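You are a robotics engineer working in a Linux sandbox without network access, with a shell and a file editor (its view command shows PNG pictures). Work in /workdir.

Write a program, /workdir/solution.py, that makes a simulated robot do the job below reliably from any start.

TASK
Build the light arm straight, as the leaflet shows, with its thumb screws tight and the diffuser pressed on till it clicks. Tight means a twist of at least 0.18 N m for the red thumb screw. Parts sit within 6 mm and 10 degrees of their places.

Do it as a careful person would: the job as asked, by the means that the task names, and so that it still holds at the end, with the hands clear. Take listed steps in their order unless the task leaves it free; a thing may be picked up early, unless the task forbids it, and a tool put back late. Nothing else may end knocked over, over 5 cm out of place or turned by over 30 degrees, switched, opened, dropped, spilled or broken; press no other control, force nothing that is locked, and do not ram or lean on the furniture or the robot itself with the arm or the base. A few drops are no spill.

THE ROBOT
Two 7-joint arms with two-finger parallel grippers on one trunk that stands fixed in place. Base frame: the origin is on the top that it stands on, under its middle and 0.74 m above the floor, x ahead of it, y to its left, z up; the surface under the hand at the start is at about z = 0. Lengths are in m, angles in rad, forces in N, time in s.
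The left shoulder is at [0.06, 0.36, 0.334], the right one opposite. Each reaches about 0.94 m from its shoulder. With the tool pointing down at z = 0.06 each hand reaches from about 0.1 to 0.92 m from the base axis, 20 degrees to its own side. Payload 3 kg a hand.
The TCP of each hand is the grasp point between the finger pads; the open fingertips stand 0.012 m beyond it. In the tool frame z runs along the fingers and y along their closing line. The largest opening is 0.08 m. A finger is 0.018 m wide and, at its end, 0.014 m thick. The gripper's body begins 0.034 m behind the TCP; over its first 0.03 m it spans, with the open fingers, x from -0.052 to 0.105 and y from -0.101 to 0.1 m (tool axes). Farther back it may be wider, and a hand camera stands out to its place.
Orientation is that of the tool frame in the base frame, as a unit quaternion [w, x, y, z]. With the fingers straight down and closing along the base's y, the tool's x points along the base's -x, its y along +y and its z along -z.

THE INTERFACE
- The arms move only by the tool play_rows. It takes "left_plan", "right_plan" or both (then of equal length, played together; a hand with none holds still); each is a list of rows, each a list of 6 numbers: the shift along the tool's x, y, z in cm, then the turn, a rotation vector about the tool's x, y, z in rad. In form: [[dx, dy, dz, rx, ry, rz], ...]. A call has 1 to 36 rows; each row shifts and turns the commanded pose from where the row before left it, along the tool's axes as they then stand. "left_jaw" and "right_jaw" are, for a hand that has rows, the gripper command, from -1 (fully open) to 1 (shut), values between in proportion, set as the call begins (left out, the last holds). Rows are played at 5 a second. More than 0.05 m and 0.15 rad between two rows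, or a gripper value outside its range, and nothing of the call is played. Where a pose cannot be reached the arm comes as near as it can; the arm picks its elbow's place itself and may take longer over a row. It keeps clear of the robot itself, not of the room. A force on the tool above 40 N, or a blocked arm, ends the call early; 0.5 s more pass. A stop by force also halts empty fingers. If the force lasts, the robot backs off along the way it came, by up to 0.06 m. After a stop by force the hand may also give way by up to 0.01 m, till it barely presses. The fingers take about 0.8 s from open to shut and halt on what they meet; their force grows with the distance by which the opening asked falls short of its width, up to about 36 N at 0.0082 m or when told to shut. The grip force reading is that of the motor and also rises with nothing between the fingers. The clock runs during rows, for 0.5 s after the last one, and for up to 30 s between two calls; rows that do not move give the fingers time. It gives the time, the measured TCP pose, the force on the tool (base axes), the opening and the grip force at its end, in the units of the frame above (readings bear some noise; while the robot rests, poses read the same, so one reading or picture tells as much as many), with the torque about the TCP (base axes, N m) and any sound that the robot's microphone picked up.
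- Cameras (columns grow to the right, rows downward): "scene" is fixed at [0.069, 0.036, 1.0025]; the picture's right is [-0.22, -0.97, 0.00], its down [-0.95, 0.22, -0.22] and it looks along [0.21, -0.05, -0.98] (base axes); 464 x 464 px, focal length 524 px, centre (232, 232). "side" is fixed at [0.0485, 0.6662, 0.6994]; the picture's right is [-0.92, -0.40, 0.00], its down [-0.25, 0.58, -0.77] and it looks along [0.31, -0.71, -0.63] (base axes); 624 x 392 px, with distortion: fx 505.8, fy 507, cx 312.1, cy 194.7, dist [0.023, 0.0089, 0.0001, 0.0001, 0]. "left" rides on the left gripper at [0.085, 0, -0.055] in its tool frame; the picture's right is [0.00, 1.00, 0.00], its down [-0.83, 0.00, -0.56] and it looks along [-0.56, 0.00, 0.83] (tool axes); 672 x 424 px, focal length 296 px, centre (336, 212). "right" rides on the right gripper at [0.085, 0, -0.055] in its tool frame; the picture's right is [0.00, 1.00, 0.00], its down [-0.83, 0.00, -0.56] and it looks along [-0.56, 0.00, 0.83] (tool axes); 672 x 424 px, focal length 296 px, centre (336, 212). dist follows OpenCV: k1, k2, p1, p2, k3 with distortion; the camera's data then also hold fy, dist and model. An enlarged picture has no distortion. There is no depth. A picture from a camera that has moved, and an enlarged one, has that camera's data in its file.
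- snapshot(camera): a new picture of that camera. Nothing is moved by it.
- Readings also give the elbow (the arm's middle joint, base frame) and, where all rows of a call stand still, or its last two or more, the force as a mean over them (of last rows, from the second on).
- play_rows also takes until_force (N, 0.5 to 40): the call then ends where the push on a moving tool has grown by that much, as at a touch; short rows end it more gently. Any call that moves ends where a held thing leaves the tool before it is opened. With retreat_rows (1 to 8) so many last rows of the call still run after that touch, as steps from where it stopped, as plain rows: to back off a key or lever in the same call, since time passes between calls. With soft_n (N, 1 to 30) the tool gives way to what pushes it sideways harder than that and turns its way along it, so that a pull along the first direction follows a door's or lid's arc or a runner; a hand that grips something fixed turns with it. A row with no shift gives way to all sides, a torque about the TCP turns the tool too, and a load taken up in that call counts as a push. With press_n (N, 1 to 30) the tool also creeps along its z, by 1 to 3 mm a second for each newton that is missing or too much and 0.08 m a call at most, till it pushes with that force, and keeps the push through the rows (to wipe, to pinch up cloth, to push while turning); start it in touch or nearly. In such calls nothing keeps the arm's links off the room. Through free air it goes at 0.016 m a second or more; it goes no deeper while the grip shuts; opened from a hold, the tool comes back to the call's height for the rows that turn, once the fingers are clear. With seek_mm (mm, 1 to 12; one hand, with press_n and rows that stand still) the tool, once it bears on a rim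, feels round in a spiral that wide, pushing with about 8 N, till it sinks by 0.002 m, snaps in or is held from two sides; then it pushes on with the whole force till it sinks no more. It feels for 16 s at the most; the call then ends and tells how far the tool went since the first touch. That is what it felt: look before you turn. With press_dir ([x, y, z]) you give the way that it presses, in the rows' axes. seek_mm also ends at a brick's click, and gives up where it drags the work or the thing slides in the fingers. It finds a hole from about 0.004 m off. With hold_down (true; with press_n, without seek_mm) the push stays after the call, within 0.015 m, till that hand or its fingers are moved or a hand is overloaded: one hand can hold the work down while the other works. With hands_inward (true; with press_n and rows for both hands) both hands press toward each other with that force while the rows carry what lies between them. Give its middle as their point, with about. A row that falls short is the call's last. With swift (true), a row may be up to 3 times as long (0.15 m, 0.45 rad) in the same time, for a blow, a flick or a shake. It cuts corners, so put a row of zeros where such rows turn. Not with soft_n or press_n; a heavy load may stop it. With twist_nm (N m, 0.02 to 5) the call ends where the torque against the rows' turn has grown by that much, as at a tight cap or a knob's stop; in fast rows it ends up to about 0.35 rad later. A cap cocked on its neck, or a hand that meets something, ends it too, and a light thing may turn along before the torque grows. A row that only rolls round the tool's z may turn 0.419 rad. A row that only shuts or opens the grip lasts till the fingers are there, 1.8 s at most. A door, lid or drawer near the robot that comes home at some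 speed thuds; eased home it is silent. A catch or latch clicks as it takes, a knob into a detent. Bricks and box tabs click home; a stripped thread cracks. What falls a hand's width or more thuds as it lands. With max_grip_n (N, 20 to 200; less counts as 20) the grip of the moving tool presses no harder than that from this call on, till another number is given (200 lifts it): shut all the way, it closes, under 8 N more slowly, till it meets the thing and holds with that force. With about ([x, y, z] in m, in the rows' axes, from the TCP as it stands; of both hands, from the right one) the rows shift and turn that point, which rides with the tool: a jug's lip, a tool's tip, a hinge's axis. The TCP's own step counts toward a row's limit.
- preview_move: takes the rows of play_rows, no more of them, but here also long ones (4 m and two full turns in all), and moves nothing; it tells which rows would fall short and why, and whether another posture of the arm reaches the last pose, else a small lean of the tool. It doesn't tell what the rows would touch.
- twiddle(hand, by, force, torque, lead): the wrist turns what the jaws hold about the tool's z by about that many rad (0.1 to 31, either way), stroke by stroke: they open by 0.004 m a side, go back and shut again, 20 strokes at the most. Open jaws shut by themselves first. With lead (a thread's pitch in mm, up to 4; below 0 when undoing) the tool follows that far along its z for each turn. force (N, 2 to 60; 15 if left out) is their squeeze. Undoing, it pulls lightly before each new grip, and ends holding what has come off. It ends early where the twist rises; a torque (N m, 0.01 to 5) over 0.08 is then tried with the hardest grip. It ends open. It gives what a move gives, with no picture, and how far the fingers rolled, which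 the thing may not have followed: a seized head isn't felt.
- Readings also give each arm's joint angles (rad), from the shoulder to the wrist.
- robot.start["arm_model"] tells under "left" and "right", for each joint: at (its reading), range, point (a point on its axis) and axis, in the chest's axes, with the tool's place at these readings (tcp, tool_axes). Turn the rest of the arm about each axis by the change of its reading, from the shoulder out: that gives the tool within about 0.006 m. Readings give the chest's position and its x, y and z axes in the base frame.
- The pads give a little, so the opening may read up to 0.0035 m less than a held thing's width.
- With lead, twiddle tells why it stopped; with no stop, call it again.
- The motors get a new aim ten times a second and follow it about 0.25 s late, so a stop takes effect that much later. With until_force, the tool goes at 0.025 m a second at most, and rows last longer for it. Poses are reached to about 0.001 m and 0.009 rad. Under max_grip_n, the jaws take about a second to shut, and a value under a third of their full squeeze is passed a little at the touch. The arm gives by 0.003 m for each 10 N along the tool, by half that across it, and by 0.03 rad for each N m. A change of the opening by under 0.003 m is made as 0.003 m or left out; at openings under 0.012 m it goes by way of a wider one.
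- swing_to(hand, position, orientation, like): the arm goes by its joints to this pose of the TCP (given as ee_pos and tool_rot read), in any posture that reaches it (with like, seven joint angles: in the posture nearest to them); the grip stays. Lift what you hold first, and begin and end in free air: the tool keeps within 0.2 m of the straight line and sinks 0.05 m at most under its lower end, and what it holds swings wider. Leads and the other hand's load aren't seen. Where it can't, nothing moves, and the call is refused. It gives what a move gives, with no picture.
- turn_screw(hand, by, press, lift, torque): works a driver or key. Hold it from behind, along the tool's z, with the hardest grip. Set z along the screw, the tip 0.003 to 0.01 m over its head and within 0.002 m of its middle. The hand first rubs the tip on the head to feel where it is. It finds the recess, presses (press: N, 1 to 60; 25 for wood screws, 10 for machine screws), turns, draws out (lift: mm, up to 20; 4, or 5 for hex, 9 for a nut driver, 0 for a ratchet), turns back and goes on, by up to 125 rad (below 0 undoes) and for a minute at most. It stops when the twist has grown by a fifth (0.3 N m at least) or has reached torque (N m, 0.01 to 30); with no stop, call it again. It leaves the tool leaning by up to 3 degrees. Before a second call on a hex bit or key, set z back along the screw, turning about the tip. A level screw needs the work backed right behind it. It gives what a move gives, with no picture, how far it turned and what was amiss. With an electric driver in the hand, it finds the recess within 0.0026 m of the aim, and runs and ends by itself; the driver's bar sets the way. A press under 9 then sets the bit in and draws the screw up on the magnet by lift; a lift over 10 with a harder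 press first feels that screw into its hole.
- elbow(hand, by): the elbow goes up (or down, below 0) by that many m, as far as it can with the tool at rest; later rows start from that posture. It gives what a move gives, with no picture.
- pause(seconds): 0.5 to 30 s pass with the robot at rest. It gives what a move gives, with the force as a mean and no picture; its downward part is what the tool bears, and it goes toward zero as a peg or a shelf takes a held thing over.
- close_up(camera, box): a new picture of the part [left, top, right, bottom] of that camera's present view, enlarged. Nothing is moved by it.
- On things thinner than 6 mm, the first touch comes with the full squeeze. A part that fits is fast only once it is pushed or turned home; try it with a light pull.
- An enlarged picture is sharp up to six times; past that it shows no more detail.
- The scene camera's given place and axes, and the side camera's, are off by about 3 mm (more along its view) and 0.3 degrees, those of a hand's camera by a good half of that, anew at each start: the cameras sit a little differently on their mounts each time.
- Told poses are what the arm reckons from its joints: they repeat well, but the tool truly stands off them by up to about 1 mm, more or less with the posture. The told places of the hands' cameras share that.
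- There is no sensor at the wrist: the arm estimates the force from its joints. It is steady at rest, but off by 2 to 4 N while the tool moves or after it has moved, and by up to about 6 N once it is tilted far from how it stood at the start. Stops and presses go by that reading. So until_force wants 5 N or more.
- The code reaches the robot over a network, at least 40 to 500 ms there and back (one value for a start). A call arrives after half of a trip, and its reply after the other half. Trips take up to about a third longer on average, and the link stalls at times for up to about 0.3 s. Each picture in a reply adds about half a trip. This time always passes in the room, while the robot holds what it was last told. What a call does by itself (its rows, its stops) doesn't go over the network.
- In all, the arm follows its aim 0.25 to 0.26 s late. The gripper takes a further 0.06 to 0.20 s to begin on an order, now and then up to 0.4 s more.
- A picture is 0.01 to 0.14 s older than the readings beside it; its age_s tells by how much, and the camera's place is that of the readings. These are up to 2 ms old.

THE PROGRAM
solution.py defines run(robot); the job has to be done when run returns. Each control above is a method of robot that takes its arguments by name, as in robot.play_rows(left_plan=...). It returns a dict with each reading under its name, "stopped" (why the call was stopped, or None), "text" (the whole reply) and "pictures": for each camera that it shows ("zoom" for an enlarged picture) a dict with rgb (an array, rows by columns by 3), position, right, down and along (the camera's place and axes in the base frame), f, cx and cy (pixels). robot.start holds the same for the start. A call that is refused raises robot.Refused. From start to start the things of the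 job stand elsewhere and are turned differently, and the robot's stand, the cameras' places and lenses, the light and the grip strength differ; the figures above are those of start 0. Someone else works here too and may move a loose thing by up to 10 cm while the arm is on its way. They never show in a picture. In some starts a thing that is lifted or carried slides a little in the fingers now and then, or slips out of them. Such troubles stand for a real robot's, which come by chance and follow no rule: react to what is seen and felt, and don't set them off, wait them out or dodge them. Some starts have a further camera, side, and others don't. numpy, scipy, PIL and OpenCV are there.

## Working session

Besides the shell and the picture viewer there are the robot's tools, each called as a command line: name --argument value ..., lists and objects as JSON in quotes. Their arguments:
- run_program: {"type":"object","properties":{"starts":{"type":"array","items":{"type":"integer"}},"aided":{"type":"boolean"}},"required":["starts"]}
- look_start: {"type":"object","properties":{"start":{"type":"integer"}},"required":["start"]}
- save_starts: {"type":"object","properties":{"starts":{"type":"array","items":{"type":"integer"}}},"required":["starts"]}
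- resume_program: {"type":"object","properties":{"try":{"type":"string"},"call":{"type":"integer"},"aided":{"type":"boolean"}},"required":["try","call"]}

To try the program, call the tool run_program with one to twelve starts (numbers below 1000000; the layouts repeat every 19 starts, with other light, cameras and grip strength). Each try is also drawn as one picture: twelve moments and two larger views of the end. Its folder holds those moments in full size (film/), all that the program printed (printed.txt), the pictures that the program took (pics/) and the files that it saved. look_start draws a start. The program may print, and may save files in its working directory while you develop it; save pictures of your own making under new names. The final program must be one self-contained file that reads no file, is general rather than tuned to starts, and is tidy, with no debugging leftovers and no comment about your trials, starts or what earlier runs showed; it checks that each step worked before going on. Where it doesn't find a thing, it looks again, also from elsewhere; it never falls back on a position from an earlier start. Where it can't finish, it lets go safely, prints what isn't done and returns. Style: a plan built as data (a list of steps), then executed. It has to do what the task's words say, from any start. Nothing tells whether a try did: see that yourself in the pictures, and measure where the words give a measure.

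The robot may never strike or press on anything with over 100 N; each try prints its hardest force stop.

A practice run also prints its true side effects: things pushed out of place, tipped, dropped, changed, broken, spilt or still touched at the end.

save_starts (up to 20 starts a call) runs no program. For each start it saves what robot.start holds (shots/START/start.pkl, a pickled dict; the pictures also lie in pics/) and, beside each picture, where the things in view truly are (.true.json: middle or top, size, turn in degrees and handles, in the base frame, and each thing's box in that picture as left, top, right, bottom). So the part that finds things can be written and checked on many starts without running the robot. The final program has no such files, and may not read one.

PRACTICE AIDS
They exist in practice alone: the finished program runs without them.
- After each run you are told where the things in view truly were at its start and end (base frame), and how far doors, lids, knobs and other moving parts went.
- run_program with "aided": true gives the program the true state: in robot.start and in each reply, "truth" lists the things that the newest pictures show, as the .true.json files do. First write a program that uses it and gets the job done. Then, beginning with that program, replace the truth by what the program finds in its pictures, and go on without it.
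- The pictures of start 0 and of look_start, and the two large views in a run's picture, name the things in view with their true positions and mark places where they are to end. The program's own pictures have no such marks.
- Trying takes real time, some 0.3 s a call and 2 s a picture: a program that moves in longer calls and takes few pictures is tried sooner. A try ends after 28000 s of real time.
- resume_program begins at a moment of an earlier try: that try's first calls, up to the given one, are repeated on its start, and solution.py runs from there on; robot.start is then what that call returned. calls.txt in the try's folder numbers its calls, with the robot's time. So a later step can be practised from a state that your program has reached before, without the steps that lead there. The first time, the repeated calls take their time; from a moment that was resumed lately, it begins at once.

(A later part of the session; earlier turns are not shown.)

```bash
cd /workdir && cat src/vision.py src/world.py
```

```text
# ---------------------------------------------------------------- seeing
def likeness(colour, rgb):
    """How much these white-balanced pixels look like the colour: above 0 where they do."""
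    r, g, b = np.moveaxis(np.log(rgb + 0.07), -1, 0)
    if colour == "red":
        return np.minimum(r - g, r - b) - 0.5
    if colour == "gold":
        return np.minimum(g - b - 0.45, r - g + 0.1)
    if colour == "blue":
        return b - r - 0.65
    if colour == "grey":
        return 2 * (r - b + 0.13)
    return (r + g + b) / (3 if colour == "white" else -3)


def camera_pose(picture):
    return frame(picture["position"], picture["along"], picture["right"])


class View:
    """A picture, with the pose of its camera and the colour that grey has in it."""

    def __init__(self, picture, camera, grey):
        self.picture, self.grey, self.shape = picture, grey, picture["rgb"].shape[:2]
        self.camera, self.eye = camera, camera[:3, 3]
        self.f, self.centre = picture["f"], np.array([picture["cx"], picture["cy"]]) - 0.5

    @cached_property
    def rgb(self):
        return cv2.GaussianBlur(self.picture["rgb"].astype(np.float32), (0, 0), 0.6) / np.float32(self.grey)

    def local(self, P):
        return (P - self.eye) @ self.camera[:3, :3]

    def project(self, P):
        d = self.local(P)
        return self.centre + self.f * d[..., :2] / np.maximum(d[..., 2:], 0.004)

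    def pixel(self, P):
        """The size of a pixel at P."""
        return self.local(P)[..., 2] / self.f

    def shows(self, uv, border=0):
        return ((uv >= border) & (uv <= np.array(self.shape[::-1]) - 1 - border)).all(-1)

    def on_level(self, uv, z):
        """The points at height z that these pixels show."""
        d = (np.asarray(uv, float) - self.centre) / self.f
        ray = np.concatenate([d, np.ones_like(d[..., :1])], -1) @ self.camera[:3, :3].T
        return self.eye + ray * ((z - self.eye[2]) / np.minimum(ray[..., 2:], -1e-3))

    def sample(self, image, uv):
        return cv2.remap(image, uv.astype(np.float32), None, cv2.INTER_LINEAR, borderMode=cv2.BORDER_REPLICATE)

    def mask(self, solids, grow=0):
        mask = np.zeros(self.shape, np.uint8)
        for piece, T in solids:
            P = apply(T, piece.corners)
            if self.local(P)[:, 2].max() > 0.004:
                fill(mask, self.project(P))
        return cv2.dilate(mask, np.ones((2 * grow + 1,) * 2, np.uint8)).astype(bool)


def fill(mask, uv, value=1):
    corners = cv2.convexHull(np.clip(uv, -2e4, 2e4).astype(np.float32))
    cv2.fillConvexPoly(mask, np.round(corners * 16).astype(np.int32), value, shift=4)


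def outline(view, pieces, T, spacing):
    """Points along the outline that these pieces have in the view, and its outward normals there."""
    mask, points, normals = np.zeros(view.shape, np.uint8), [], []
    for piece in pieces:
        P = apply(T, piece.corners)
        uv = view.project(P)
        fill(mask, uv)
        ring = cv2.convexHull(uv.astype(np.float32), returnPoints=False)[:, 0]
        after = np.roll(ring, -1)
        edge = uv[after] - uv[ring]
        length = np.linalg.norm(edge, axis=1) + 1e-9
        run = np.cumsum(length)
        steps = np.arange(spacing / 2, run[-1], spacing)
        i = np.searchsorted(run, steps)
        points.append(P[after[i]] + (P[ring[i]] - P[after[i]]) * ((run[i] - steps) / length[i])[:, None])
        normals.append(edge[i, ::-1] * [1, -1] / length[i, None])
    P, normal = np.vstack(points), np.vstack(normals)
    outside = view.project(P) + 1.8 * normal
    keep = view.shows(outside, 5)
    u, v = np.round(outside[keep]).astype(int).T
    keep[keep] = mask[v, u] == 0
    return P[keep], normal[keep]


def hidden(view, P, solids, margin):
    """Which of the points lie behind, or within a margin of being behind, one of the (piece, pose) pairs."""
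    result = np.zeros(len(P), bool)
    for piece, T in solids:
        back = inv(T)
        result |= piece.hides(apply(back, view.eye), apply(back, P), margin)
    return result


def edge_offsets(view, colour, uv, normal, reach):
    """How far out along each normal the colour ends, in pixels, and how clear that edge is."""
    s = np.arange(-reach - 4, reach + 5)
    line = uv[:, None] + s[:, None] * normal[:, None]
    beside = normal[:, None, ::-1] * [1.2, -1.2]
    rgb = sum(view.sample(view.rgb, line + k * beside) for k in (-1, 0, 1)) / 3
    like = likeness(colour, rgb)
    if colour == "white":
        step = np.log(rgb[:, 2:-6] + 0.07) - np.log(rgb[:, 6:-2] + 0.07)
        strength = np.minimum(np.maximum(step.max(-1), -0.6 * step.min(-1)), 0.25) / 0.25
    elif colour == "dark":
        strength = np.minimum(like[:, 2:-6] - like[:, 6:-2], 0.7) / 0.7 * (like[:, 2:-6] > 0.2)
    else:
        like = np.clip(like, -0.3, 0.3)
        strength = (like[:, 2:-6] - like[:, 6:-2]) / 0.6
    best = np.argmax(strength * (1 - 0.5 * (s[4:-4] / (reach + 1)) ** 2), axis=1)
    rows, near = np.arange(len(uv))[:, None], best[:, None] + np.arange(1, 6)
    change = ((rgb[:, 2:] - rgb[:, :-2]) ** 2).sum(-1)[rows, near] ** 2 + 1e-12
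    return (change * s[near + 1]).sum(1) / change.sum(1), strength[rows[:, 0], best]


def outline_errors(view, kind, T, hiders, reach):
    """The visible outline of a thing at T, and how far from it the picture has its edges."""
    pixel = view.pixel(apply(T, kind.middle))
    spacing = max(2.0, kind.radius / pixel / 40)
    found, beneath = [], []
    for colour, pieces in kind.layers.items():
        if colour is not None:
            P, normal = outline(view, pieces, T, spacing)
            seen = ~(hidden(view, P, hiders, 0.7 * MM + pixel) | hidden(view, P, beneath, -0.2 * MM))
            P, normal = P[seen], normal[seen]
            if len(P):
                found.append((P, normal, *edge_offsets(view, colour, view.project(P), normal, reach)))
        beneath += [(piece, T) for piece in pieces]
    return [np.concatenate(column) for column in zip(*found)]


def in_the_way(view, kind, T, solids):
    """Those of the (piece, pose) pairs that could hide some of a thing near T."""
    middle = apply(T, kind.middle)
    return [(piece, at) for piece, at in solids if piece.hides(
        apply(inv(at), view.eye), apply(inv(at), middle[None]), kind.radius + 8 * MM)[0]]


def fit(view, kind, guess, hiders, reach, shift, tilt, axes=np.eye(3)):
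    """The pose near the guess whose outline lies on the picture's edges, and the share of it that does.

    Shift and tilt tell how far from the guess it is expected along and about the axes.
    """
    hiders = in_the_way(view, kind, guess, hiders)
    T, blur, pixel = guess, 0.0, view.pixel(apply(guess, kind.middle))
    if pixel <= 0:
        return guess, 0.0
    basis = block_diag(axes, axes, 1)
    trust = basis / np.array([*shift, *tilt, 0.4 * pixel]) ** 2 @ basis.T
    for share in (1, 1, 0.7, 0.5, 0.35, 0.25, 0.15, 0.1, 0, 0):
        pixels = max(3, int(share * reach / pixel))
        errors = outline_errors(view, kind, T, hiders, pixels)
        if not errors or len(errors[0]) < 20:
            return guess, 0.0
        P, normal, offset, strength = errors
        d, middle = view.local(P), apply(T, kind.middle)
        way = np.column_stack([normal, -(normal * d[:, :2]).sum(1) / d[:, 2]]) @ view.camera[:3, :3].T
        J = np.column_stack([way, np.cross(P - middle, way), np.ones(len(P))])
        error = offset * view.pixel(P) - blur
        off = np.array([*(middle - apply(guess, kind.middle)), *rotvec(T[:3, :3] @ guess[:3, :3].T), blur])
        step, scale = np.zeros(7), pixels * pixel / 3
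        for _ in range(3):
            weight = np.clip(strength, 0, 0.6) / (1 + ((error - J @ step) / scale) ** 2) ** 2
            weight *= 60 / len(P) / (0.5 * scale + 0.03 * MM) ** 2
            step = np.linalg.solve(J.T @ (weight[:, None] * J) + trust, J.T @ (weight * error) - trust @ off)
        T = pose(middle + step[:3], rot(step[3:6])) @ pose(-middle) @ T
        blur += step[6]
    return T, np.mean((strength > 0.15) * np.exp(-((error - J @ step) / (0.15 * MM + 0.8 * pixel)) ** 2))


def best_fit(view, kind, guesses, *terms):
    """The best of the fits from several guesses. A screw is also tried with its lobes turned on."""
    spins = np.arange(3) * np.pi / 12 if kind is SCREW else (0,)
    return max((fit(view, kind, T @ turn(z=spin), *terms) for T in guesses for spin in spins), key=lambda pair: pair[1])


def find_plate(view, size, xs, yaws):
    """The pose of a grey rectangle on the blue table whose middle has its x in this range."""
    cell, best = 2 * MM, (-np.inf, None)
    grid = np.stack(np.meshgrid(np.arange(-0.1, 0.9, cell), np.arange(-0.6, 0.6, cell), [0], indexing="ij"), -1)[:, :, 0]
    for yaw in yaws:
        P = apply(turn(z=yaw), grid)
        uv = view.project(P)
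        top = view.sample(likeness("grey", view.rgb), uv)
        top = np.clip(top - np.median(top[100:300, 150:450]), -0.4, 0.4) * view.shows(uv)
        inner, edge, outer = (cv2.boxFilter(top, -1, tuple(int(side / cell) + grow for side in size[::-1]),
                                            normalize=False) for grow in (-10, 0, 10))
        contrast = np.where((P[..., 0] > xs[0]) & (P[..., 0] < xs[1]), 2 * edge - inner - outer, -np.inf)
        if contrast.max() > best[0]:
            best = contrast.max(), pose(P.reshape(-1, 3)[contrast.argmax()]) @ turn(z=yaw)
    return best[1]


def relative_light(view, known, on_board):
    """The logarithm of each pixel's brightness over that of the ground around it."""
    light = np.log(view.rgb.mean(-1) + 0.07)
    for ground in (known & on_board, known & ~on_board):
        if ground.any():
            light[ground] -= np.median(light[ground])
    light[~known] = 0
    scale = min(1.0, 4 * MM ** -1 * view.pixel(view.on_level(view.centre, 0)) / 16)
    small = cv2.resize(light, None, fx=scale, fy=scale, interpolation=cv2.INTER_AREA)
    around = cv2.medianBlur(np.clip(small * 128 + 128, 0, 255).astype(np.uint8), 27)
    return light - cv2.resize(around / np.float32(128) - 1, light.shape[::-1])


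def evidence(view, known, on_board):
    """For each colour, a picture that runs from -1 (surely not) over 0 (can't tell) to 1 (surely so)."""
    maps = {colour: likeness(colour, view.rgb) / 0.2 for colour in ("red", "gold", "blue")}
    plain = -np.max(list(maps.values()), axis=0)
    light = relative_light(view, known, on_board)
    maps["dark"] = np.minimum((-light - 0.45) / 0.2, plain)
    maps["white"] = np.minimum((light - 0.06) / 0.08, likeness("grey", view.rgb) / 0.2 + 0.5)
    return {colour: (np.clip(image, -1, 1) * known).astype(np.float32) for colour, image in maps.items()}


def stencils(view, kind, T, origin, scale, size):
    """Where each colour of a thing at T shows, in a square patch of the view."""
    patch, beneath = np.zeros((size, size), np.uint8), []
    for number, (colour, pieces) in enumerate(kind.layers.items(), 1):
        for piece in pieces if colour else ():
            P = apply(T, piece.corners)
            if not hidden(view, P.mean(0)[None], beneath, -0.2 * MM)[0]:
                fill(patch, (view.project(P) - origin) * scale, number)
        beneath += [(piece, T) for piece in pieces]
    return {colour: np.float32(patch == number) for number, colour in enumerate(kind.layers, 1) if colour}


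def match(view, maps, kind, T, slack):
    """Slides a thing at T on its level to where the evidence for it is greatest: that sum, its share, the pose."""
    middle = apply(T, kind.middle)
    scale = min(1.0, view.pixel(middle) / MM)
    half, extra = (int(length / view.pixel(middle) * scale) + 2 for length in (1.2 * kind.radius, slack))
    uv = view.project(middle)
    warp = np.column_stack([np.eye(2) * scale, half + extra - uv * scale])
    total = area = 0
    for colour, stencil in stencils(view, kind, T, uv - half / scale, scale, 2 * half + 1).items():
        patch = cv2.warpAffine(maps[colour], warp, (2 * (half + extra) + 1,) * 2)
        total, area = total + cv2.matchTemplate(patch, stencil, cv2.TM_CCORR), area + stencil.sum()
    row, column = np.unravel_index(total.argmax(), total.shape)
    there = view.on_level(uv + (np.array([column, row]) - extra) / scale, middle[2])
    return total.max() * (view.pixel(middle) / scale) ** 2, total.max() / max(area, 1), moved(T, there - middle)


def spots(view, maps, kind, most):
    """Pixels round which there is much of a kind's colours, the likeliest first."""
    image = np.max([maps[colour] for colour in kind.layers if colour], axis=0).clip(0, 1)
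    width = kind.radius / view.pixel(view.on_level(view.centre, 0))
    image = cv2.blur(image, (int(width) | 1,) * 2)
    found = []
    while len(found) < most and image.max() > 0.12:
        found.append(np.array(np.unravel_index(image.argmax(), image.shape)[::-1]))
        cv2.circle(image, found[-1].tolist(), int(1.2 * width), 0, -1)
    return found


# ---------------------------------------------------------------- what is where
COUNT = {SCREW: 3, BLUE: 1, GOLD: 1, LAMP: 1, DIFFUSER: 1}
SURE = 0.6
MOUNTS = Kind("robot's mounts", {None: [block((-60, 95), (-55, 55), (0, 95))]
                                 + [block((-95, 140), (s * 265, s * 455), (0, 25)) for s in (1, -1)]})
HOLDER_SEATS = [pose([x * MM, 68 * MM, 50.5 * MM]) for x in (99.5, 143.5, 187.5)]


class World:
    def __init__(self):
        self.board = self.holder = self.leaflet = None
        self.mounts = Thing(MOUNTS, np.eye(4))
        self.built, self.loose = [], []

    def set_board(self, T):
        self.board, self.holder = Thing(BOARD, T), Thing(HOLDER, T)

    @property
    def room(self):
        """The far wall's x and the right wall's y."""
        return self.board.middle[:2] + [0.40, -0.62]

    def things(self, without=()):
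        return [thing for thing in [self.holder] + self.built + self.loose if thing not in without]

    def missing(self, kind):
        return COUNT[kind] - sum(thing.kind is kind for thing in self.built + self.loose)

    def solids(self, without=()):
        return [pair for thing in self.things(without) + [self.leaflet, self.mounts] for pair in thing.solids]

    def inside_board(self, P):
        """How far within the board's edge these points are."""
        low, high = BOARD.corners.min(0), BOARD.corners.max(0)
        return -box_distance(apply(inv(self.board.T), P)[..., :2], low[:2], high[:2])

    def ground(self, P, margin=0.0):
        return np.where(self.inside_board(P) > -margin, BOARD_TOP, 0.0)

    def on_table(self, P):
        return (P[..., 0] > 0.02) & (P[..., 0] < self.room[0]) & (P[..., 1] > self.room[1]) & (P[..., 1] < 0.55)

    def maps(self, view, hiders):
        """The evidence for loose things in a view."""
        ground = view.on_level(np.stack(np.mgrid[:view.shape[0], :view.shape[1]][::-1], -1), BOARD_TOP)
        grow = int(np.clip(2 * MM / view.pixel(view.on_level(view.centre, 0)), 1, 12))
        return evidence(view, self.on_table(ground) & ~view.mask(hiders, grow), self.inside_board(ground) > 0)

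    def rested(self, view, kind, T, hiders):
        """Fits a thing once more, now with the knowledge that it lies on the ground."""
        up = max(kind.ups, key=lambda axis: axis @ T[2, :3])
        inside = self.inside_board(apply(T, kind.points))
        flat = kind is not SCREW and up @ T[2, :3] > 0.993 and not inside.min() < 2 * MM < inside.max() + 4 * MM
        middle = apply(T, kind.middle)
        prior = pose(middle, rot(np.cross(T[:3, :3] @ up, UP)) if flat else np.eye(3)) @ pose(-middle) @ T
        P = apply(prior, kind.points)
        ray = middle - view.eye
        prior = moved(prior, -ray / ray[2] * (P[:, 2] - self.ground(P, -1 * MM)).min())
        tilt = 0.004 if flat else 0.1
        return fit(view, kind, prior, hiders, 2 * MM, (5 * MM, 5 * MM, 1 * MM), (tilt, tilt, 0.2))

    def plausibility(self, kind, T):
        """Near 1 for a pose in which a thing rests on the ground or in the holder; upright ones come first."""
        P = apply(T, kind.points)
        if kind is SCREW and T[2, 2] > 0.9:
            return 1.0
        return (1 if kind is SCREW or T[2, 2] > 0.8 else 0.92) / (1 + ((P[:, 2] - self.ground(P)).min() / (8 * MM)) ** 2)

    def identify(self, view, maps, kind, uv, hiders):
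        """The best pose for a thing of this kind near a pixel, and how well it agrees with the picture."""
        place = view.on_level(uv, BOARD_TOP + 10 * MM)
        place[2] = self.ground(place)
        guesses = []
        for up in kind.ups:
            round_ = kind in (SCREW, DIFFUSER) and abs(up[2]) > 0.9
            tried = [match(view, maps, kind, kind.lying(up, yaw, place), kind.radius)
                     for yaw in np.arange(1 if round_ else 24) * np.pi / 12]
            best = int(np.argmax([total for total, _, _ in tried]))
            guesses += [tried[best]] + ([tried[best - 12]] if kind.fork else [])
        fits = []
        for total, _, T in guesses:
            if total > 0.6 * max(guess[0] for guess in guesses):
                found = best_fit(view, kind, [T], hiders, 5 * MM, (8 * MM, 8 * MM, 4 * MM), (0.2,) * 3)[0]
                fits.append(self.rested(view, kind, found, hiders))
        for seat in HOLDER_SEATS if kind is SCREW else ():
            T = self.holder.T @ seat
            if np.linalg.norm(view.project(T[:3, 3]) - uv) * view.pixel(T[:3, 3]) < 0.025:
                fits.append(best_fit(view, kind, [T], hiders, 4 * MM, (2 * MM, 2 * MM, 1 * MM), (0.02, 0.02, 1)))
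        sums = [match(view, maps, kind, T, 0) for T, _ in fits]
        most = max([1e-9] + [total for total, _, _ in sums])
        rated = [((share + total / most) / 2 * np.clip(filled / 0.4, 0, 1) * np.clip(share / 0.4, 0, 1)
                  * self.plausibility(kind, T), T) for (T, share), (total, filled, _) in zip(fits, sums)]
        return max(rated, key=lambda pair: pair[0], default=(0.0, None))

    def search(self, view, hiders):
        """Adds those of the missing things that lie well within the view to the loose ones."""
        maps = self.maps(view, hiders)
        for kind in COUNT:
            passed = 0
            while self.missing(kind) and passed < 3 and len(candidates := spots(view, maps, kind, passed + 1)) > passed:
                score, T = self.identify(view, maps, kind, candidates[passed], hiders)
                if score < SURE or not view.shows(view.project(apply(T, kind.extremes)), 3).all():
                    passed += 1
                    continue
                self.loose.append(Thing(kind, T))
                hiders = hiders + self.loose[-1].solids
                covered = view.mask(self.loose[-1].solids, 2)
                for image in maps.values():
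                    image[covered] = 0
```

```bash
cd /workdir && cat src/arms.py src/eyes.py
```

```text
# ---------------------------------------------------------------- moving
OTHER = {"left": "right", "right": "left"}
PARKED = {"left": tool_down([0.42, 0.39, 0.33], 0), "right": tool_down([0.42, -0.38, 0.33], 0)}
CLUTTER_TOP = 0.06
LEAFLET_TOP = 0.27


class Trouble(Exception):
    """Something did not go as planned."""


class Undone(Trouble):
    """What the step before had put in place is no longer so."""


def discomfort(Q):
    """What speaks against each posture: joints near their ends, the elbow and wrist far off the arm's plane."""
    slack = np.minimum(Q - JOINT_LOW, JOINT_HIGH - Q)
    return (0.08 / slack).sum(-1) + Q[..., 2] ** 2 * 0.6 + Q[..., 4] ** 2 * 0.25 + Q[..., 0] ** 2 * 0.2


class Arms:
    """Moves the arms clear of the room and of each other, and keeps track of them and of what they hold."""

    def __init__(self, robot, world):
        self.robot, self.world = robot, world
        self.reading = dict(robot.start)
        self.aim = {hand: self.tool(hand) for hand in HANDS}
        self.held, self.hold = dict.fromkeys(HANDS), dict.fromkeys(HANDS)
        self.refused = {hand: [] for hand in HANDS}
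        self.parked = {hand: min(postures(hand, PARKED[hand]), key=discomfort) for hand in HANDS}
        self.dice, self.restlessness = np.random.default_rng(0), 0.0

    def whim(self):
        """A random cost, so that a step that has failed is tried in another way."""
        return self.restlessness * self.dice.random()

    def tool(self, hand):
        w, x, y, z = self.reading[hand + "_tool_rot"]
        return pose(self.reading[hand + "_ee_pos"], Rotation.from_quat([x, y, z, w]).as_matrix())

    def joints(self, hand):
        return np.array(self.reading[hand + "_joint angles"])

    def opening(self, hand):
        return self.reading[hand + "_gripper_width"]

    def solids(self, camera):
        """What this camera can see of the arms, as (piece, pose) pairs: of its own hand, only the fingers."""
        return [pair for hand in HANDS for pair in link_solids(hand, self.joints(hand))
                + hand_solids(self.tool(hand), self.opening(hand))[:4 if hand == camera else None]]

    def call(self, control, **arguments):
        reply = getattr(self.robot, control)(**arguments)
        self.reading.update(reply)
        for hand in HANDS:
            if thing := self.held[hand]:
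                thing.T = self.tool(hand) @ self.hold[hand]
                if self.opening(hand) < 3 * MM:
                    self.take(hand, None)
                    self.aim = {side: self.tool(side) for side in HANDS}
                    self.world.loose.remove(thing)
                    raise Trouble(f"the {thing.kind.name} slipped out of the {hand} hand")
        return reply

    def take(self, hand, thing):
        """Notes that the hand holds this thing where it now is, or nothing."""
        self.held[hand] = thing
        self.hold[hand] = inv(self.tool(hand)) @ thing.T if thing else None

    def note_hold(self, thing):
        for hand in HANDS:
            if self.held[hand] is thing:
                self.take(hand, thing)

    def clearance(self, hand, Q, other, with_hand=True):
        """For each posture, the least distance to the room, to the arm itself and to the other arm."""
        frames = link_frames(hand, Q)
        centres = balls(frames)
        chosen = (BALL_LINK >= 3) & (with_hand | (BALL_LINK < 8))
        C, R = centres[:, chosen], BALL_RADIUS[chosen]
        if with_hand and self.held[hand]:
            load = apply(self.hold[hand], self.held[hand].kind.extremes)
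            load = np.einsum("nij,bj->nbi", frames[:, 8, :3, :3], load) + frames[:, None, 8, :3, 3]
            C, R = np.concatenate([C, load], 1), np.concatenate([R, np.zeros(load.shape[1])])
        gaps = [box_distance(C, (-0.25, -0.08, 0), (0.03, 0.08, 1.4)), box_distance(C, (-0.06, -0.06, 0), (0.1, 0.06, 0.1)),
                box_distance(C, (-1, 0.66, 0), (2, 2, 1.0))]
        if self.world.leaflet:
            far, right = self.world.room
            gaps += [C[..., 2] - CLUTTER_TOP + 0.012, self.world.leaflet.distance(C), far - C[..., 0], C[..., 1] - right,
                     box_distance(C, (far - 0.25, -2, 0.73), (2, 2, 2))]
        else:
            gaps += [box_distance(C, (0.42, -1, 0), (2, 1, LEAFLET_TOP)), C[..., 2] - CLUTTER_TOP, C[..., 1] + 0.54,
                     box_distance(C, (0.44, -2, 0.73), (2, 2, 2))]
        least = (np.min(gaps, axis=0) - R).min(1)
        theirs = balls(link_frames(OTHER[hand], other))[0]
        apart = np.linalg.norm(C[:, :, None] - theirs, axis=-1) - R[:, None] - BALL_RADIUS
        outer, inner = BALL_LINK >= 6, BALL_LINK <= 2
        own = (np.linalg.norm(centres[:, outer, None] - centres[:, None, inner], axis=-1)
               - BALL_RADIUS[outer, None] - BALL_RADIUS[inner] - 0.02)
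        return np.min([least, apart.min((1, 2)), own.min((1, 2))], axis=0)

    def postures(self, hand, poses, other=None, alone=False, roll=0.15):
        """Good postures for a hover pose and for close poses that the tool goes on to, and their cost; or None.

        The other arm is taken to stand as given, else to be parked (alone), else to stay where it is.
        """
        if other is None:
            other = self.parked[OTHER[hand]] if alone else self.joints(OTHER[hand])
        slack = np.array([0.12] * 6 + [roll])
        options = [Q[((Q > JOINT_LOW + slack) & (Q < JOINT_HIGH - slack)).all(1)] for Q in (postures(hand, T) for T in poses)]
        if not all(len(Q) for Q in options):
            return None
        chains = [options[-1]]
        for Q in options[-2::-1]:
            chains.insert(0, Q[cKDTree(Q).query(chains[0])[1]])
        chains = np.stack(chains, 1)
        cost = discomfort(chains).mean(1)
        good = np.abs(np.diff(chains, axis=1)).max((1, 2), initial=0) < 0.9
        for q in self.refused[hand]:
            good &= np.abs(chains - q).max(2).min(1) > 0.2
        order = cost + 0.1 * np.linalg.norm(chains[:, 0] - self.joints(hand), axis=1)
        for _ in range(12):
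            if not good.any():
                break
            best = np.where(good, order, np.inf).argmin()
            chain = chains[best]
            if (self.clearance(hand, chain[:1], other)[0] > 0.006
                    and self.clearance(hand, chain, other, with_hand=False).min() > 0.012):
                return chain, cost[best]
            good &= np.abs(chains[:, -1] - chain[-1]).max(1) > 0.25
        return None

    def passable(self, hand, a, b, ends):
        """Whether a swing from posture a to b stays clear. Near the ends of the whole way it may come as close as they do."""
        Q = np.linspace(a, b, int(np.abs(b - a).max() / 0.04) + 3)
        P = link_frames(hand, Q)[:, 8, :3, 3]
        along = unit(P[-1] - P[0])
        astray = np.linalg.norm(P - P[0] - np.clip((P - P[0]) @ along, 0, np.linalg.norm(P[-1] - P[0]))[:, None] * along, axis=1)
        if astray.max() > 0.15 or P[:, 2].min() < min(P[0, 2], P[-1, 2]) - 0.035:
            return False
        needed = np.min([np.minimum(0.025, room - 0.003 + 0.04 * np.linalg.norm(Q - q, axis=1)) for q, room in ends], axis=0)
        other = self.joints(OTHER[hand])
        return all((self.clearance(hand, Q[k::4], other) > needed[k::4]).all() for k in (2, 0, 1, 3)[:len(Q)] if k < len(Q))

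    def path(self, hand, goal):
        """Postures through which the arm can swing to the goal, or None."""
        start = self.joints(hand)
        ends = [(q, self.clearance(hand, q[None], self.joints(OTHER[hand]))[0]) for q in (start, goal)]
        if self.passable(hand, start, goal, ends):
            return [goal]
        branches = [[[start]], [[goal]]]
        for attempt in range(400):
            via = start + (goal - start) * self.dice.uniform(0.1, 0.9) + self.dice.normal(0, 0.06 + 0.003 * attempt, 7)
            via = np.clip(via, JOINT_LOW + 0.15, JOINT_HIGH - 0.15)
            if self.clearance(hand, via[None], self.joints(OTHER[hand]))[0] < 0.025:
                continue
            links = []
            for ways in branches:
                nearest = sorted(ways, key=lambda way: np.linalg.norm(way[-1] - via) + len(way))[:3]
                links.append(next((way for way in nearest if self.passable(hand, way[-1], via, ends)), None))
                if links[-1]:
                    ways.append(links[-1] + [via])
            if all(links):
                return links[0][1:] + [via] + links[1][::-1]
        return None

    def swing(self, hand, q, T):
        """Takes the arm through free air to posture q, which has the tool at T. False if there is no way."""
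        way = self.path(hand, q)
        for via in way or ():
            target = T if via is way[-1] else tool_at(hand, via)
            x, y, z, w = Rotation.from_matrix(target[:3, :3]).as_quat().tolist()
            try:
                reply = self.call("swing_to", hand=hand, position=target[:3, 3].tolist(), orientation=[w, x, y, z],
                                  like=via.tolist())
            except self.robot.Refused:
                self.refused[hand].append(via)
                return self.swing(hand, q, T) if via is not way[-1] else False
            self.aim[hand] = self.tool(hand) if reply["stopped"] else target
            if reply["stopped"]:
                raise Trouble(f"the {hand} arm was stopped: {reply['stopped']}")
        return way is not None

    def go(self, hand, poses, roll=0.15):
        """Takes the tool to the first pose, in a posture from which it can go on to the others. False if it can't."""
        for _ in range(3):
            found = self.postures(hand, poses, roll=roll)
            if found is None:
                return False
            if self.swing(hand, found[0][0], poses[0]):
                rows = [row for a, b in zip(poses, poses[1:]) for row in rows_between(a, b, 0.03)]
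                if not rows or "every row is in reach" in self.robot.preview_move(**{hand + "_plan": rows})["text"]:
                    return True
            self.refused[hand].append(found[0][-1])
        return False

    def line(self, hand, T, step=0.025, **options):
        """Moves the tool straight to T. True if something stopped it on the way."""
        reply = self.call("play_rows", **{hand + "_plan": rows_between(self.aim[hand], T, step)}, **options)
        short = bool(reply["stopped"]) or gap(self.tool(hand), T)[0] > 0.008
        self.aim[hand] = self.tool(hand) if short else T
        return short

    def shift(self, hand, by, step=0.025, **options):
        return self.line(hand, moved(self.aim[hand], by), step, **options)

    def settle(self, hand, T):
        """Corrects the aim till the tool reads T."""
        for _ in range(3):
            if within(gap(self.tool(hand), T), 0.3 * MM, 0.004):
                return
            if self.line(hand, T @ inv(self.tool(hand)) @ self.aim[hand]):
                raise Trouble(f"the {hand} hand met something")

    def jaws(self, hand, opening, **options):
        command = float(np.clip(1 - opening / 0.04, -1, 1))
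        return self.call("play_rows", **{hand + "_plan": [[0.0] * 6], hand + "_jaw": command}, **options)

    def park(self, hand):
        if gap(self.tool(hand), PARKED[hand])[0] > 0.01 and not self.go(hand, [PARKED[hand]]):
            raise Trouble(f"the {hand} arm finds no way to its parking place")

    def use(self, hand):
        self.park(OTHER[hand])


def rows_between(A, B, step):
    distance, angle = gap(A, B)
    count = int(np.clip(np.ceil(max(distance / step, angle / 0.1)), 1, 36))
    swivel = rotvec(A[:3, :3].T @ B[:3, :3]) / count
    stride = A[:3, :3].T @ (B[:3, 3] - A[:3, 3]) / count
    return [[*(100 * rot(-k * swivel) @ stride).tolist(), *swivel.tolist()] for k in range(count)]


# ---------------------------------------------------------------- looking
HOVER = 0.115
FLAT = dict(shift=(0.02, 0.02, 0.1 * MM), tilt=(0.001, 0.001, 0.1))
TABLE_HALVES = [np.array([[x, side * y, 0] for x in (0.1, 0.58) for y in (-0.06, 0.42)]) for side in (1, -1)]
LOOKOUTS = [(hand, tool_down([x, side * y, 0.3], side * heading)) for x, y, heading in (
    (0.35, 0.12, 0), (0.3, 0.0, -1.6), (0.35, 0.36, 0), (0.3, 0.05, 3.1), (0.36, 0.3, 1.6))
    for hand, side in (("left", 1), ("right", -1))]


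class Eyes:
    """Finds and measures things with the cameras, allowing for how each one really sits on its mount."""

    def __init__(self, robot, arms, world):
        self.robot, self.arms, self.world = robot, arms, world
        self.lens, self.told, self.grey = {}, {}, {}
        self.error = {camera: np.eye(4) for camera in ("scene",) + HANDS}

    def carrier(self, camera):
        return np.eye(4) if camera == "scene" else self.arms.tool(camera)

    def expected(self, camera, carrier):
        """The geometry of the camera's whole view with its hand at that pose."""
        return View(self.lens[camera], carrier @ self.error[camera] @ self.told[camera], self.grey[camera])

    def hiders(self, camera, *without):
        return self.world.solids(without) + self.arms.solids(camera)

    def view(self, camera, points=None, border=0.0):
        """A new picture, enlarged to show these points with a border round them."""
        self.arms.call("pause", seconds=0.5)
        if camera not in self.lens:
            picture = self.lens[camera] = self.robot.snapshot(camera=camera)["pictures"][camera]
            self.told[camera] = inv(self.carrier(camera)) @ camera_pose(picture)
            self.grey[camera] = np.full(3, np.median(picture["rgb"]))
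        whole = self.expected(camera, self.carrier(camera))
        size = np.array(whole.shape[::-1])
        low, span = np.zeros(2), size
        if points is not None:
            uv = whole.project(points)
            extent = np.ptp(uv, axis=0) + 2 * border / abs(whole.pixel(points.mean(0)))
            span = size * np.clip((extent / size).max(), 1 / 6, 1)
            low = np.clip((uv.min(0) + uv.max(0) - span) / 2, 0, size - span)
        box = np.round([*low, *(low + span)]).astype(int).tolist()
        picture = self.robot.close_up(camera=camera, box=box)["pictures"]["zoom"]
        view = View(picture, whole.camera, self.grey[camera])
        if self.world.leaflet:
            bare = view.mask(self.world.board.solids) & ~view.mask(self.hiders(camera), 5)
            if bare.mean() > 0.15:
                self.grey[camera] = np.median(picture["rgb"][bare], axis=0)
        return View(picture, whole.camera, self.grey[camera])

    def calibrate(self, hand):
        """Learns from the pads of its open hand where a camera really sits."""
        self.arms.jaws(hand, 0.08)
        kind = pads(self.arms.opening(hand))
        for heading in (0, 0.8, -0.8):
            if heading and not self.arms.go(hand, [tool_down(PARKED[hand][:3, 3], heading)]):
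                continue
            view = self.view(hand, apply(self.arms.tool(hand), kind.corners), 8 * MM)
            T = self.arms.tool(hand)
            for reach in (7 * MM, 3 * MM):
                T, share = fit(view, kind, T, (), reach, (3 * MM,) * 3, (0.001,) * 3)
            if share > 0.5:
                self.error[hand] = inv(T) @ self.arms.tool(hand) @ self.error[hand]
                return self.arms.park(hand)
        raise Trouble(f"the {hand} camera does not see its fingers")

    def find_board(self):
        """Finds the board, which carries the grip and the screw holder, and the leaflet behind it."""
        for camera in ("scene", "scene") + HANDS:
            if camera != "scene":
                self.arms.use(camera)
                self.arms.go(camera, [tool_down([0.32, 0, 0.42], 0)])
            view = self.view(camera, np.vstack(TABLE_HALVES) if camera == "scene" else None)
            hiders = self.arms.solids(camera)
            plate = find_plate(view, (0.24, 0.54), (0.2, 0.5), np.radians(np.arange(-6, 7, 2)))
            T = moved(plate @ turn(z=-np.pi / 2) @ pose(-BOARD.middle * [1, 1, 0]), BOARD_TOP * UP)
            self.grey[camera] = np.median(view.picture["rgb"][view.mask(Thing(BOARD, T).solids)], axis=0)
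            view = View(view.picture, view.camera, self.grey[camera])
            T, share = fit(view, BOARD, T, hiders, 8 * MM, **FLAT)
            foot = find_plate(view, (0.06, 0.42), plate[0, 3] + np.array([0.15, 0.3]), np.radians(np.arange(-12, 13, 2)))
            foot, foot_share = fit(view, LEAFLET, foot @ pose([-0.03, 0, 0]), hiders, 10 * MM, **FLAT)
            if share > 0.4 and foot_share > 0.15:
                self.world.set_board(T)
                self.world.built, self.world.leaflet = [Thing(GRIP, T)], Thing(LEAFLET, foot)
                return camera
        raise Trouble("the board and the leaflet are not to be seen")

    def measure_grip(self, camera):
        """Measures the grip from close by, and makes the camera that found the board agree."""
        world, grip = self.world, self.world.built[0]
        for hand, heading in (("left", 0), ("left", -1.5), ("right", 0), ("right", 1.5)):
            self.arms.use(hand)
            if not self.arms.go(hand, [tool_down(grip.middle * [1, 1, 0] + [-0.02, 0, HOVER], heading)]):
                continue
            view = self.view(hand, grip.points, 15 * MM)
            T = grip.T
            for reach in (12 * MM, 6 * MM, 2 * MM):
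                T, share = fit(view, GRIP, T, self.hiders(hand, grip), reach, (0.02, 0.02, 0.5 * MM), (0.002, 0.002, 0.1))
            if share > 0.5:
                level = pose([*T[:2, 3], BOARD_TOP]) @ turn(z=yaw_of(T))
                change = level @ inv(grip.T)
                if camera == "scene":
                    self.error[camera] = change @ self.error[camera]
                grip.T, world.leaflet.T = T, change @ world.leaflet.T
                return world.set_board(level)
        raise Trouble("the hand grip is not in its cradle")

    def survey(self):
        """Brings the loose things up to date, from above and, for any that are missing, with the hands' cameras."""
        world = self.world
        for hand in HANDS:
            self.arms.park(hand)
        held = [thing for thing in world.loose if thing in self.arms.held.values()]
        known, world.loose = [thing for thing in world.loose if thing not in held], list(held)
        for half in TABLE_HALVES:
            world.search(self.view("scene", half), self.hiders("scene"))
        for old in known[:]:
            for i, new in enumerate(world.loose):
                if new.kind is old.kind and new not in held and old.distance(new.points).max() < 7 * MM:
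                    world.loose[i] = old if old.inspected else new
                    known.remove(old)
                    break
        for old in known:
            if world.missing(old.kind):
                world.loose.append(old)
        for hand, tool in LOOKOUTS:
            if any(world.missing(kind) for kind in COUNT) and not self.arms.held[hand]:
                self.arms.use(hand)
                if self.arms.go(hand, [tool]):
                    world.search(self.view(hand), self.hiders(hand))

    def recognise(self, hand, thing):
        """Finds out anew how a loose thing lies, if the hand's camera sees it near where it was."""
        view = self.view(hand, thing.points, 15 * MM)
        hiders = self.hiders(hand, thing)
        score, T = self.world.identify(view, self.world.maps(view, hiders), thing.kind, view.project(thing.middle), hiders)
        if score >= SURE:
            thing.T, thing.inspected = T, True
        return score >= SURE

    def vantages(self, thing):
        """Hands and tool poses for a look at a thing, best first: unhidden, from its side, in an easy posture."""
        options, points = [], thing.points[::9]
        others = self.world.solids([thing])
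        length = thing.T[:3, 2 if thing.kind is SCREW else 0] * (thing.kind is not DIFFUSER)
        for heading in np.arange(12) * np.pi / 6:
            way = np.array([np.cos(heading), np.sin(heading), 0])
            for ahead, cost in ((0.04, 0), (0, 0.3), (-0.04, 1)):
                tool = tool_down(thing.middle * [1, 1, 0] - ahead * way + (HOVER + 0.005) * UP, heading)
                view = self.expected("left", tool)
                cost += 6 * hidden(view, points, in_the_way(view, thing.kind, thing.T, others), 2 * MM).mean()
                options += [(cost + 1.5 * (way @ length) ** 2 + found[1], hand, tool) for hand in HANDS
                            if not self.arms.held[hand] and (found := self.arms.postures(hand, [tool], alone=True))]
        return [option[1:] for option in sorted(options, key=lambda option: option[0])]

    def inspect(self, thing):
        """Measures a loose thing and its near neighbours from close by."""
        tried = []
        for hand, tool in self.vantages(thing):
            if len(tried) == 2:
                break
            if any(gap(tool, other)[1] < 0.8 for other in tried):
                continue
            self.arms.use(hand)
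            if not self.arms.go(hand, [tool]):
                continue
            if self.recognise(hand, thing):
                whole = self.expected(hand, tool)
                for other in self.world.loose:
                    if (not other.inspected and thing.distance(other.points).min() < 0.04
                            and whole.shows(whole.project(other.points)).all()):
                        self.recognise(hand, other)
                return
            tried.append(tool)
        self.world.loose.remove(thing)
        raise Trouble(f"the {thing.kind.name} is no longer where it was")

    def refit(self, hand, thing, reach=3 * MM, tilt=(0.004, 0.004, 0.03)):
        """Measures a thing whose pose is nearly known. False if it is not there."""
        view = self.view(hand, thing.points, 2 * reach)
        terms = self.hiders(hand, thing), reach, (reach, reach, reach / 3), tilt
        T, share = best_fit(view, thing.kind, [thing.T], *terms)
        if share > 0.45:
            thing.T = T
            self.arms.note_hold(thing)
        return share > 0.45

    def see_held(self, hand):
        """Measures how a thing sits in the hand. False if it can't be made out."""
        thing, tool = self.arms.held[hand], self.arms.tool(hand)
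        view = self.view(hand, thing.points, 10 * MM)
        spindle = thing.kind is SCREW and abs(thing.T[:3, 2] @ tool[:3, 1]) < 0.7
        axes = frame((0, 0, 0), thing.T[:3, 2], np.cross(tool[:3, 1], thing.T[:3, 2])) if spindle else tool
        terms = self.arms.solids(hand), 4 * MM, (4 * MM, MM, 4 * MM), (0.02, 0.2, 0.3 if spindle else 0.02), axes[:3, :3]
        T, share = best_fit(view, thing.kind, [thing.T], *terms)
        if share < 0.65:
            slides = [tool @ pose([x, 0, z]) @ turn(y=angle) @ inv(tool) @ thing.T
                      for x, z, angle in product((-6 * MM, 0, 6 * MM), (0, 5 * MM), (-0.35, 0, 0.35))]
            T, share = best_fit(view, thing.kind, slides, *terms)
        if share > 0.4:
            thing.T = T
            self.arms.note_hold(thing)
        return share > 0.4

    def see_offered(self, hand, thing):
        """Measures where the thing that the other hand holds is, as this hand reckons it. False if it isn't there."""
        view = self.view(hand, thing.points, 8 * MM)
        terms = self.arms.solids(hand), 5 * MM, (2 * MM,) * 3, (0.02, 0.02, 0.3 if thing.kind is SCREW else 0.02)
        T, share = best_fit(view, thing.kind, [thing.T], *terms, thing.T[:3, :3])
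        if share > 0.4:
            thing.T = T
            self.arms.note_hold(thing)
        return share > 0.4
```

```bash
cd /workdir && cat src/grasps.py
```

```text
# ---------------------------------------------------------------- grasps
MOST_LEAN = 0.8
LEAST_SPREAD = 1.53
WIDE, NARROW = 14 * MM, 7 * MM
STEP_BACK = pose([0, 0, -0.06])
DETOUR = {"direct": 0.0, "hand over": 1.5, "set aside": 5.0}


@dataclass(eq=False)
class Grasp:
    """The tool's pose in the frame of a thing that it holds, and the width between the pads."""
    tool: np.ndarray
    width: float
    cost: float = 0.0


@dataclass
class Visit:
    """A pose for a hand close to the table, with the opening that it has room for."""
    hand: str
    tool: np.ndarray
    opening: float
    cost: float
    grasp: Grasp


@dataclass
class Goal:
    """The poses at which a thing may be put, and how far the tool may lean there."""
    poses: list
    lean: float


def lean_of(tool):
    return np.arccos(np.clip(-tool[2, 2], -1, 1))


def strain(grasp, tool):
    return grasp.cost + 2 * lean_of(tool) ** 2


def way_up(tool):
    """The steepest way that runs along the pads' faces."""
    return unit(UP - tool[:3, 1] * tool[2, 1])


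def above(tool):
    return moved(tool, way_up(tool) * max(HOVER - tool[2, 3], 0) / way_up(tool)[2])


def carried(tool, thing, before):
    """A tool pose that was meant for a thing as it lay before, for the thing as it lies now."""
    now = frame(thing.T[:3, 3], thing.T[:3, 2], before[:3, 0]) if thing.kind in (SCREW, DIFFUSER) else thing.T
    return now @ inv(before) @ tool


def spun(T, count=12):
    return [T @ turn(z=k * 2 * np.pi / count) for k in range(count)]


def pinches(kind, up):
    """Where a thing can be pinched: middle (mm), closing line, width (mm), how far past the TCP the middle lies (mm), cost."""
    level = np.arctan2(up[1], up[0]) + np.pi / 2
    all_round = [np.array([np.cos(a), np.sin(a), 0]) for a in level + np.arange(6) * np.pi / 6]
    if kind is SCREW:
        for across in all_round if abs(up[2]) > 0.9 else all_round[:1]:
            yield (0, 0, -6), across, 24.4, (7, 3), 0
            for z in (-23, -25, -27):
                yield (0, 0, z), across, 10, (4, 6, 8), -0.1 * (z + 23)
        yield (0, 0, -6), UP, 12, (18.5,), 0
    elif kind is DIFFUSER:
        for across in all_round:
            yield (0, 0, 5.6), across, 48, (8.2, 6.5), 0
    elif kind is LAMP:
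        for a in np.radians([0, -25, 25, -50, 50]):
            yield (0, 0, 7), np.array([np.sin(a), np.cos(a), 0]), 46, (7.3, 9.5), 0.3 * abs(a)
    else:
        for x in np.array([0, -0.5, 0.5, -1, 1]) * (kind.fork / MM - 18):
            yield (x, 0, 8.75), np.array([0, 1, 0]), 15.4, (6, 8.5), 0.015 * abs(x)
            yield (x, 0, 8.75), UP, 17.5, (7, 9), 0.015 * abs(x)


def grasps(kind, up, least_spread=0.0, most_spread=MOST_LEAN):
    """The grasps on a thing that come at it within these angles of a direction in its frame."""
    for middle, closing, width, depths, cost in pinches(kind, up):
        first = -UP if abs(closing[2]) < 0.5 else unit(up[2] * UP - up + 1e-6)
        for angle in np.radians(np.arange(0, 360, 10)):
            z = rot(closing * angle) @ first
            if least_spread <= np.arccos(np.clip(-z @ up, -1, 1)) <= most_spread:
                for side in (1, -1):
                    for rank, depth in enumerate(depths):
                        tool = frame((np.array(middle) - depth * z) * MM, z, np.cross(side * closing, z))
                        yield Grasp(tool, width * MM, cost + 0.15 * rank)


def clears_itself(kind, grasp):
    return hand_distance(grasp.tool, grasp.width + 4 * MM, kind.points) > 1.4 * MM


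def hands_fit(a, b):
    """Whether two hands have room to hold a thing with these grasps at once."""
    return all(hand_distance(one.tool, one.width + spare, hand_points(other.tool, other.width + spare)) > 2 * MM
               and hand_distance(one.tool, one.width, apply(other.tool, BODY_POINTS)) > 8 * MM
               for one, other in ((a, b), (b, a)) for spare in (0, WIDE))


class Planner:
    """Works out how to take, pass on and put down things."""

    def __init__(self, arms, world):
        self.arms, self.world = arms, world

    def room(self, tool, opening, without):
        """How near the hand comes to the ground, and to other things, on its way down to this pose."""
        world = self.world
        others = np.vstack([thing.points for thing in world.things(without) if thing not in self.arms.held.values()])
        P = hand_points(tool, opening)
        ground = (P[:, 2] - world.ground(P, 2 * MM)).min()
        least = min(world.leaflet.distance(P).min() - 2 * MM, world.mounts.distance(P).min() - 4 * MM)
        for height in (0, 8 * MM, 16 * MM, 28 * MM, 40 * MM):
            if min(ground, least) > 0:
                least = min(least, hand_distance(moved(tool, height * way_up(tool)), opening, others))
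        return ground, least

    def visits(self, hands, tool, grasp, thing):
        """The ways in which these hands can come to a pose from above."""
        for spare, cost in ((WIDE, 0), (NARROW, 0.4)):
            ground, least = self.room(tool, grasp.width + spare, [thing])
            if ground > 1.2 * MM and least > (4 if cost == 0 else 1.5) * MM:
                cost += strain(grasp, tool) + (2 * MM / least) ** 2 + (1 * MM / ground) ** 2
                return [Visit(hand, tool, grasp.width + spare, cost + 0.5 * found[1] + self.arms.whim(), grasp) for hand in hands
                        if (found := self.arms.postures(hand, [above(tool), tool], alone=True))]
        return []

    def placing(self, hands, thing, grasp, goal, enough=7):
        """The best way to bring a thing that is held so to its goal, or None."""
        found = []
        for tool in sorted((T @ grasp.tool for T in goal.poses), key=lambda tool: tool[0, 0]):
            if lean_of(tool) <= goal.lean and len(found) < enough:
                found += self.visits(hands, tool, grasp, thing)
        return min(found, key=lambda visit: visit.cost, default=None)

    def taking_over(self, giver, thing, grasp, goal):
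        """The grasp with which the other hand can take a held thing over and bring it to its goal, or None."""
        up = goal.poses[0][2, :3]
        options = [other for other in grasps(thing.kind, -grasp.tool[:3, 2], LEAST_SPREAD, np.pi)
                   if -other.tool[:3, 2] @ up >= np.cos(goal.lean) and abs(other.tool[:3, 1] @ grasp.tool[:3, 1]) > 0.95]
        for other in sorted(options, key=lambda other: other.cost + 3 * np.arccos(min(1, -other.tool[:3, 2] @ up))):
            if (hands_fit(grasp, other) and clears_itself(thing.kind, other)
                    and self.placing([OTHER[giver]], thing, other, goal, 1)):
                return other
        return None

    def onward(self, visit, thing, goal, route):
        """What it costs to go on from a pick by this route, or None."""
        if route == "direct":
            place = self.placing([visit.hand], thing, visit.grasp, goal, 2)
            return place and place.cost
        if route == "hand over":
            other = self.taking_over(visit.hand, thing, visit.grasp, goal)
            return other and 0.5 + other.cost + 3 * lean_of(goal.poses[0] @ other.tool)
        return 0.5

    def picking(self, thing, goal):
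        """The best way to pick a thing up, in view of what is to become of it; or None."""
        up, options = thing.T[2, :3], []
        for grasp in grasps(thing.kind, up):
            slope = np.arcsin(grasp.tool[:3, 1] @ up)
            for righted in (0, slope / 2, slope) if thing.kind is SCREW and 0.1 < abs(slope) < 0.4 else (0,):
                options.append((Grasp(grasp.tool, grasp.width, grasp.cost + 4 * abs(righted)),
                                thing.T @ grasp.tool @ turn(x=righted)))
        options.sort(key=lambda option: strain(*option))
        best, least, visits = None, np.inf, {}
        for route, detour in DETOUR.items() if goal else [("set aside", 0)]:
            rated = 0
            for grasp, tool in options:
                if strain(grasp, tool) + detour + 0.9 > least or rated >= 12:
                    break
                lean = goal and lean_of(goal.poses[0] @ grasp.tool)
                if route == "direct" and lean > goal.lean or route == "hand over" and lean < LEAST_SPREAD - goal.lean:
                    continue
                if grasp not in visits:
                    free = clears_itself(thing.kind, grasp) and hand_distance(tool, grasp.width + WIDE, thing.points) > MM
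                    visits[grasp] = self.visits(HANDS, tool, grasp, thing) if free else []
                for visit in visits[grasp]:
                    if (rest := self.onward(visit, thing, goal, route)) is not None:
                        rated += 1
                        if visit.cost + detour + rest < least:
                            best, least = visit, visit.cost + detour + rest
        return best

    def meeting(self, giver, grasp, other):
        """Poses for the giving hand at which the other one can take over, best first."""
        a, b = grasp.tool[:3, 2], other.tool[:3, 2]
        downs = [down for side in (1, -1) if (down := side * unit(np.cross(grasp.tool[:3, 1], a - b))) @ (a + b) > -0.5]
        headings = (np.pi / 2 if giver == "left" else -np.pi / 2) + np.radians([0, -25, 25, -50, 50])
        options = []
        for down, height, heading, bias in product(downs, (0.15, 0.22), headings, (0, -0.3, 0.3)):
            between = frame((grasp.tool[:3, 3] + other.tool[:3, 3]) / 2, down, a - b)
            T = tool_down([self.world.board.middle[0], 0, height], heading) @ turn(y=bias) @ inv(between)
            give, take = T @ grasp.tool, T @ other.tool
            first = self.arms.postures(giver, [give], alone=True)
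            second = first and self.arms.postures(OTHER[giver], [take @ STEP_BACK, take], other=first[0][0])
            if second:
                options.append((first[1] + second[1] + 10 * height + self.arms.whim(), give))
        return [give for _, give in sorted(options, key=lambda option: option[0])]

    def free_places(self, thing):
        """Places on even ground, away from other things, from the leaflet and from where the light arm grows."""
        world, radius = self.world, thing.kind.radius
        P = np.mgrid[0.18:0.46:0.015, -0.33:0.33:0.015, 0:1].reshape(3, -1).T
        line = apply(world.board.T, np.linspace([0, 0, 0], [0.23, 0, 0], 24))
        others = np.vstack([other.points[::5] for other in world.things([thing])])
        free = np.minimum(cKDTree(others[:, :2]).query(P[:, :2])[0], cKDTree(line[:, :2]).query(P[:, :2])[0] - 0.025) - radius
        good = (np.abs(world.inside_board(P)) > radius + 4 * MM) & (world.leaflet.distance(P) > 0.12) & (free > 0.012)
        merit = np.minimum(free, 0.05) - 0.07 * np.linalg.norm(P - [0.29, 0, 0], axis=1)
        P[:, 2] = world.ground(P)
        places = []
        for p in P[good][np.argsort(-merit[good])]:
            if all(np.linalg.norm(p - q) > 0.04 for q in places):
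                places.append(p)
        return places

    def setting_aside(self, hand, thing, grasp):
        """How to put a held thing on a free place, lying as it will by itself if the hand allows that; or None."""
        up, ups = -grasp.tool[:3, 2], thing.kind.ups
        if thing.kind is SCREW:
            ups = apply(turn(z=np.arctan2(up[1], up[0])), ups)
        nearest = max(ups, key=lambda axis: axis @ up)
        for axis in [nearest] * bool(nearest @ up > np.cos(MOST_LEAN)) + [up]:
            for place in self.free_places(thing)[:6]:
                poses = [thing.kind.lying(axis, yaw, place) for yaw in np.arange(8) * np.pi / 4]
                if visit := self.placing([hand], thing, grasp, Goal(poses, MOST_LEAN), 8):
                    return visit
        return None
```

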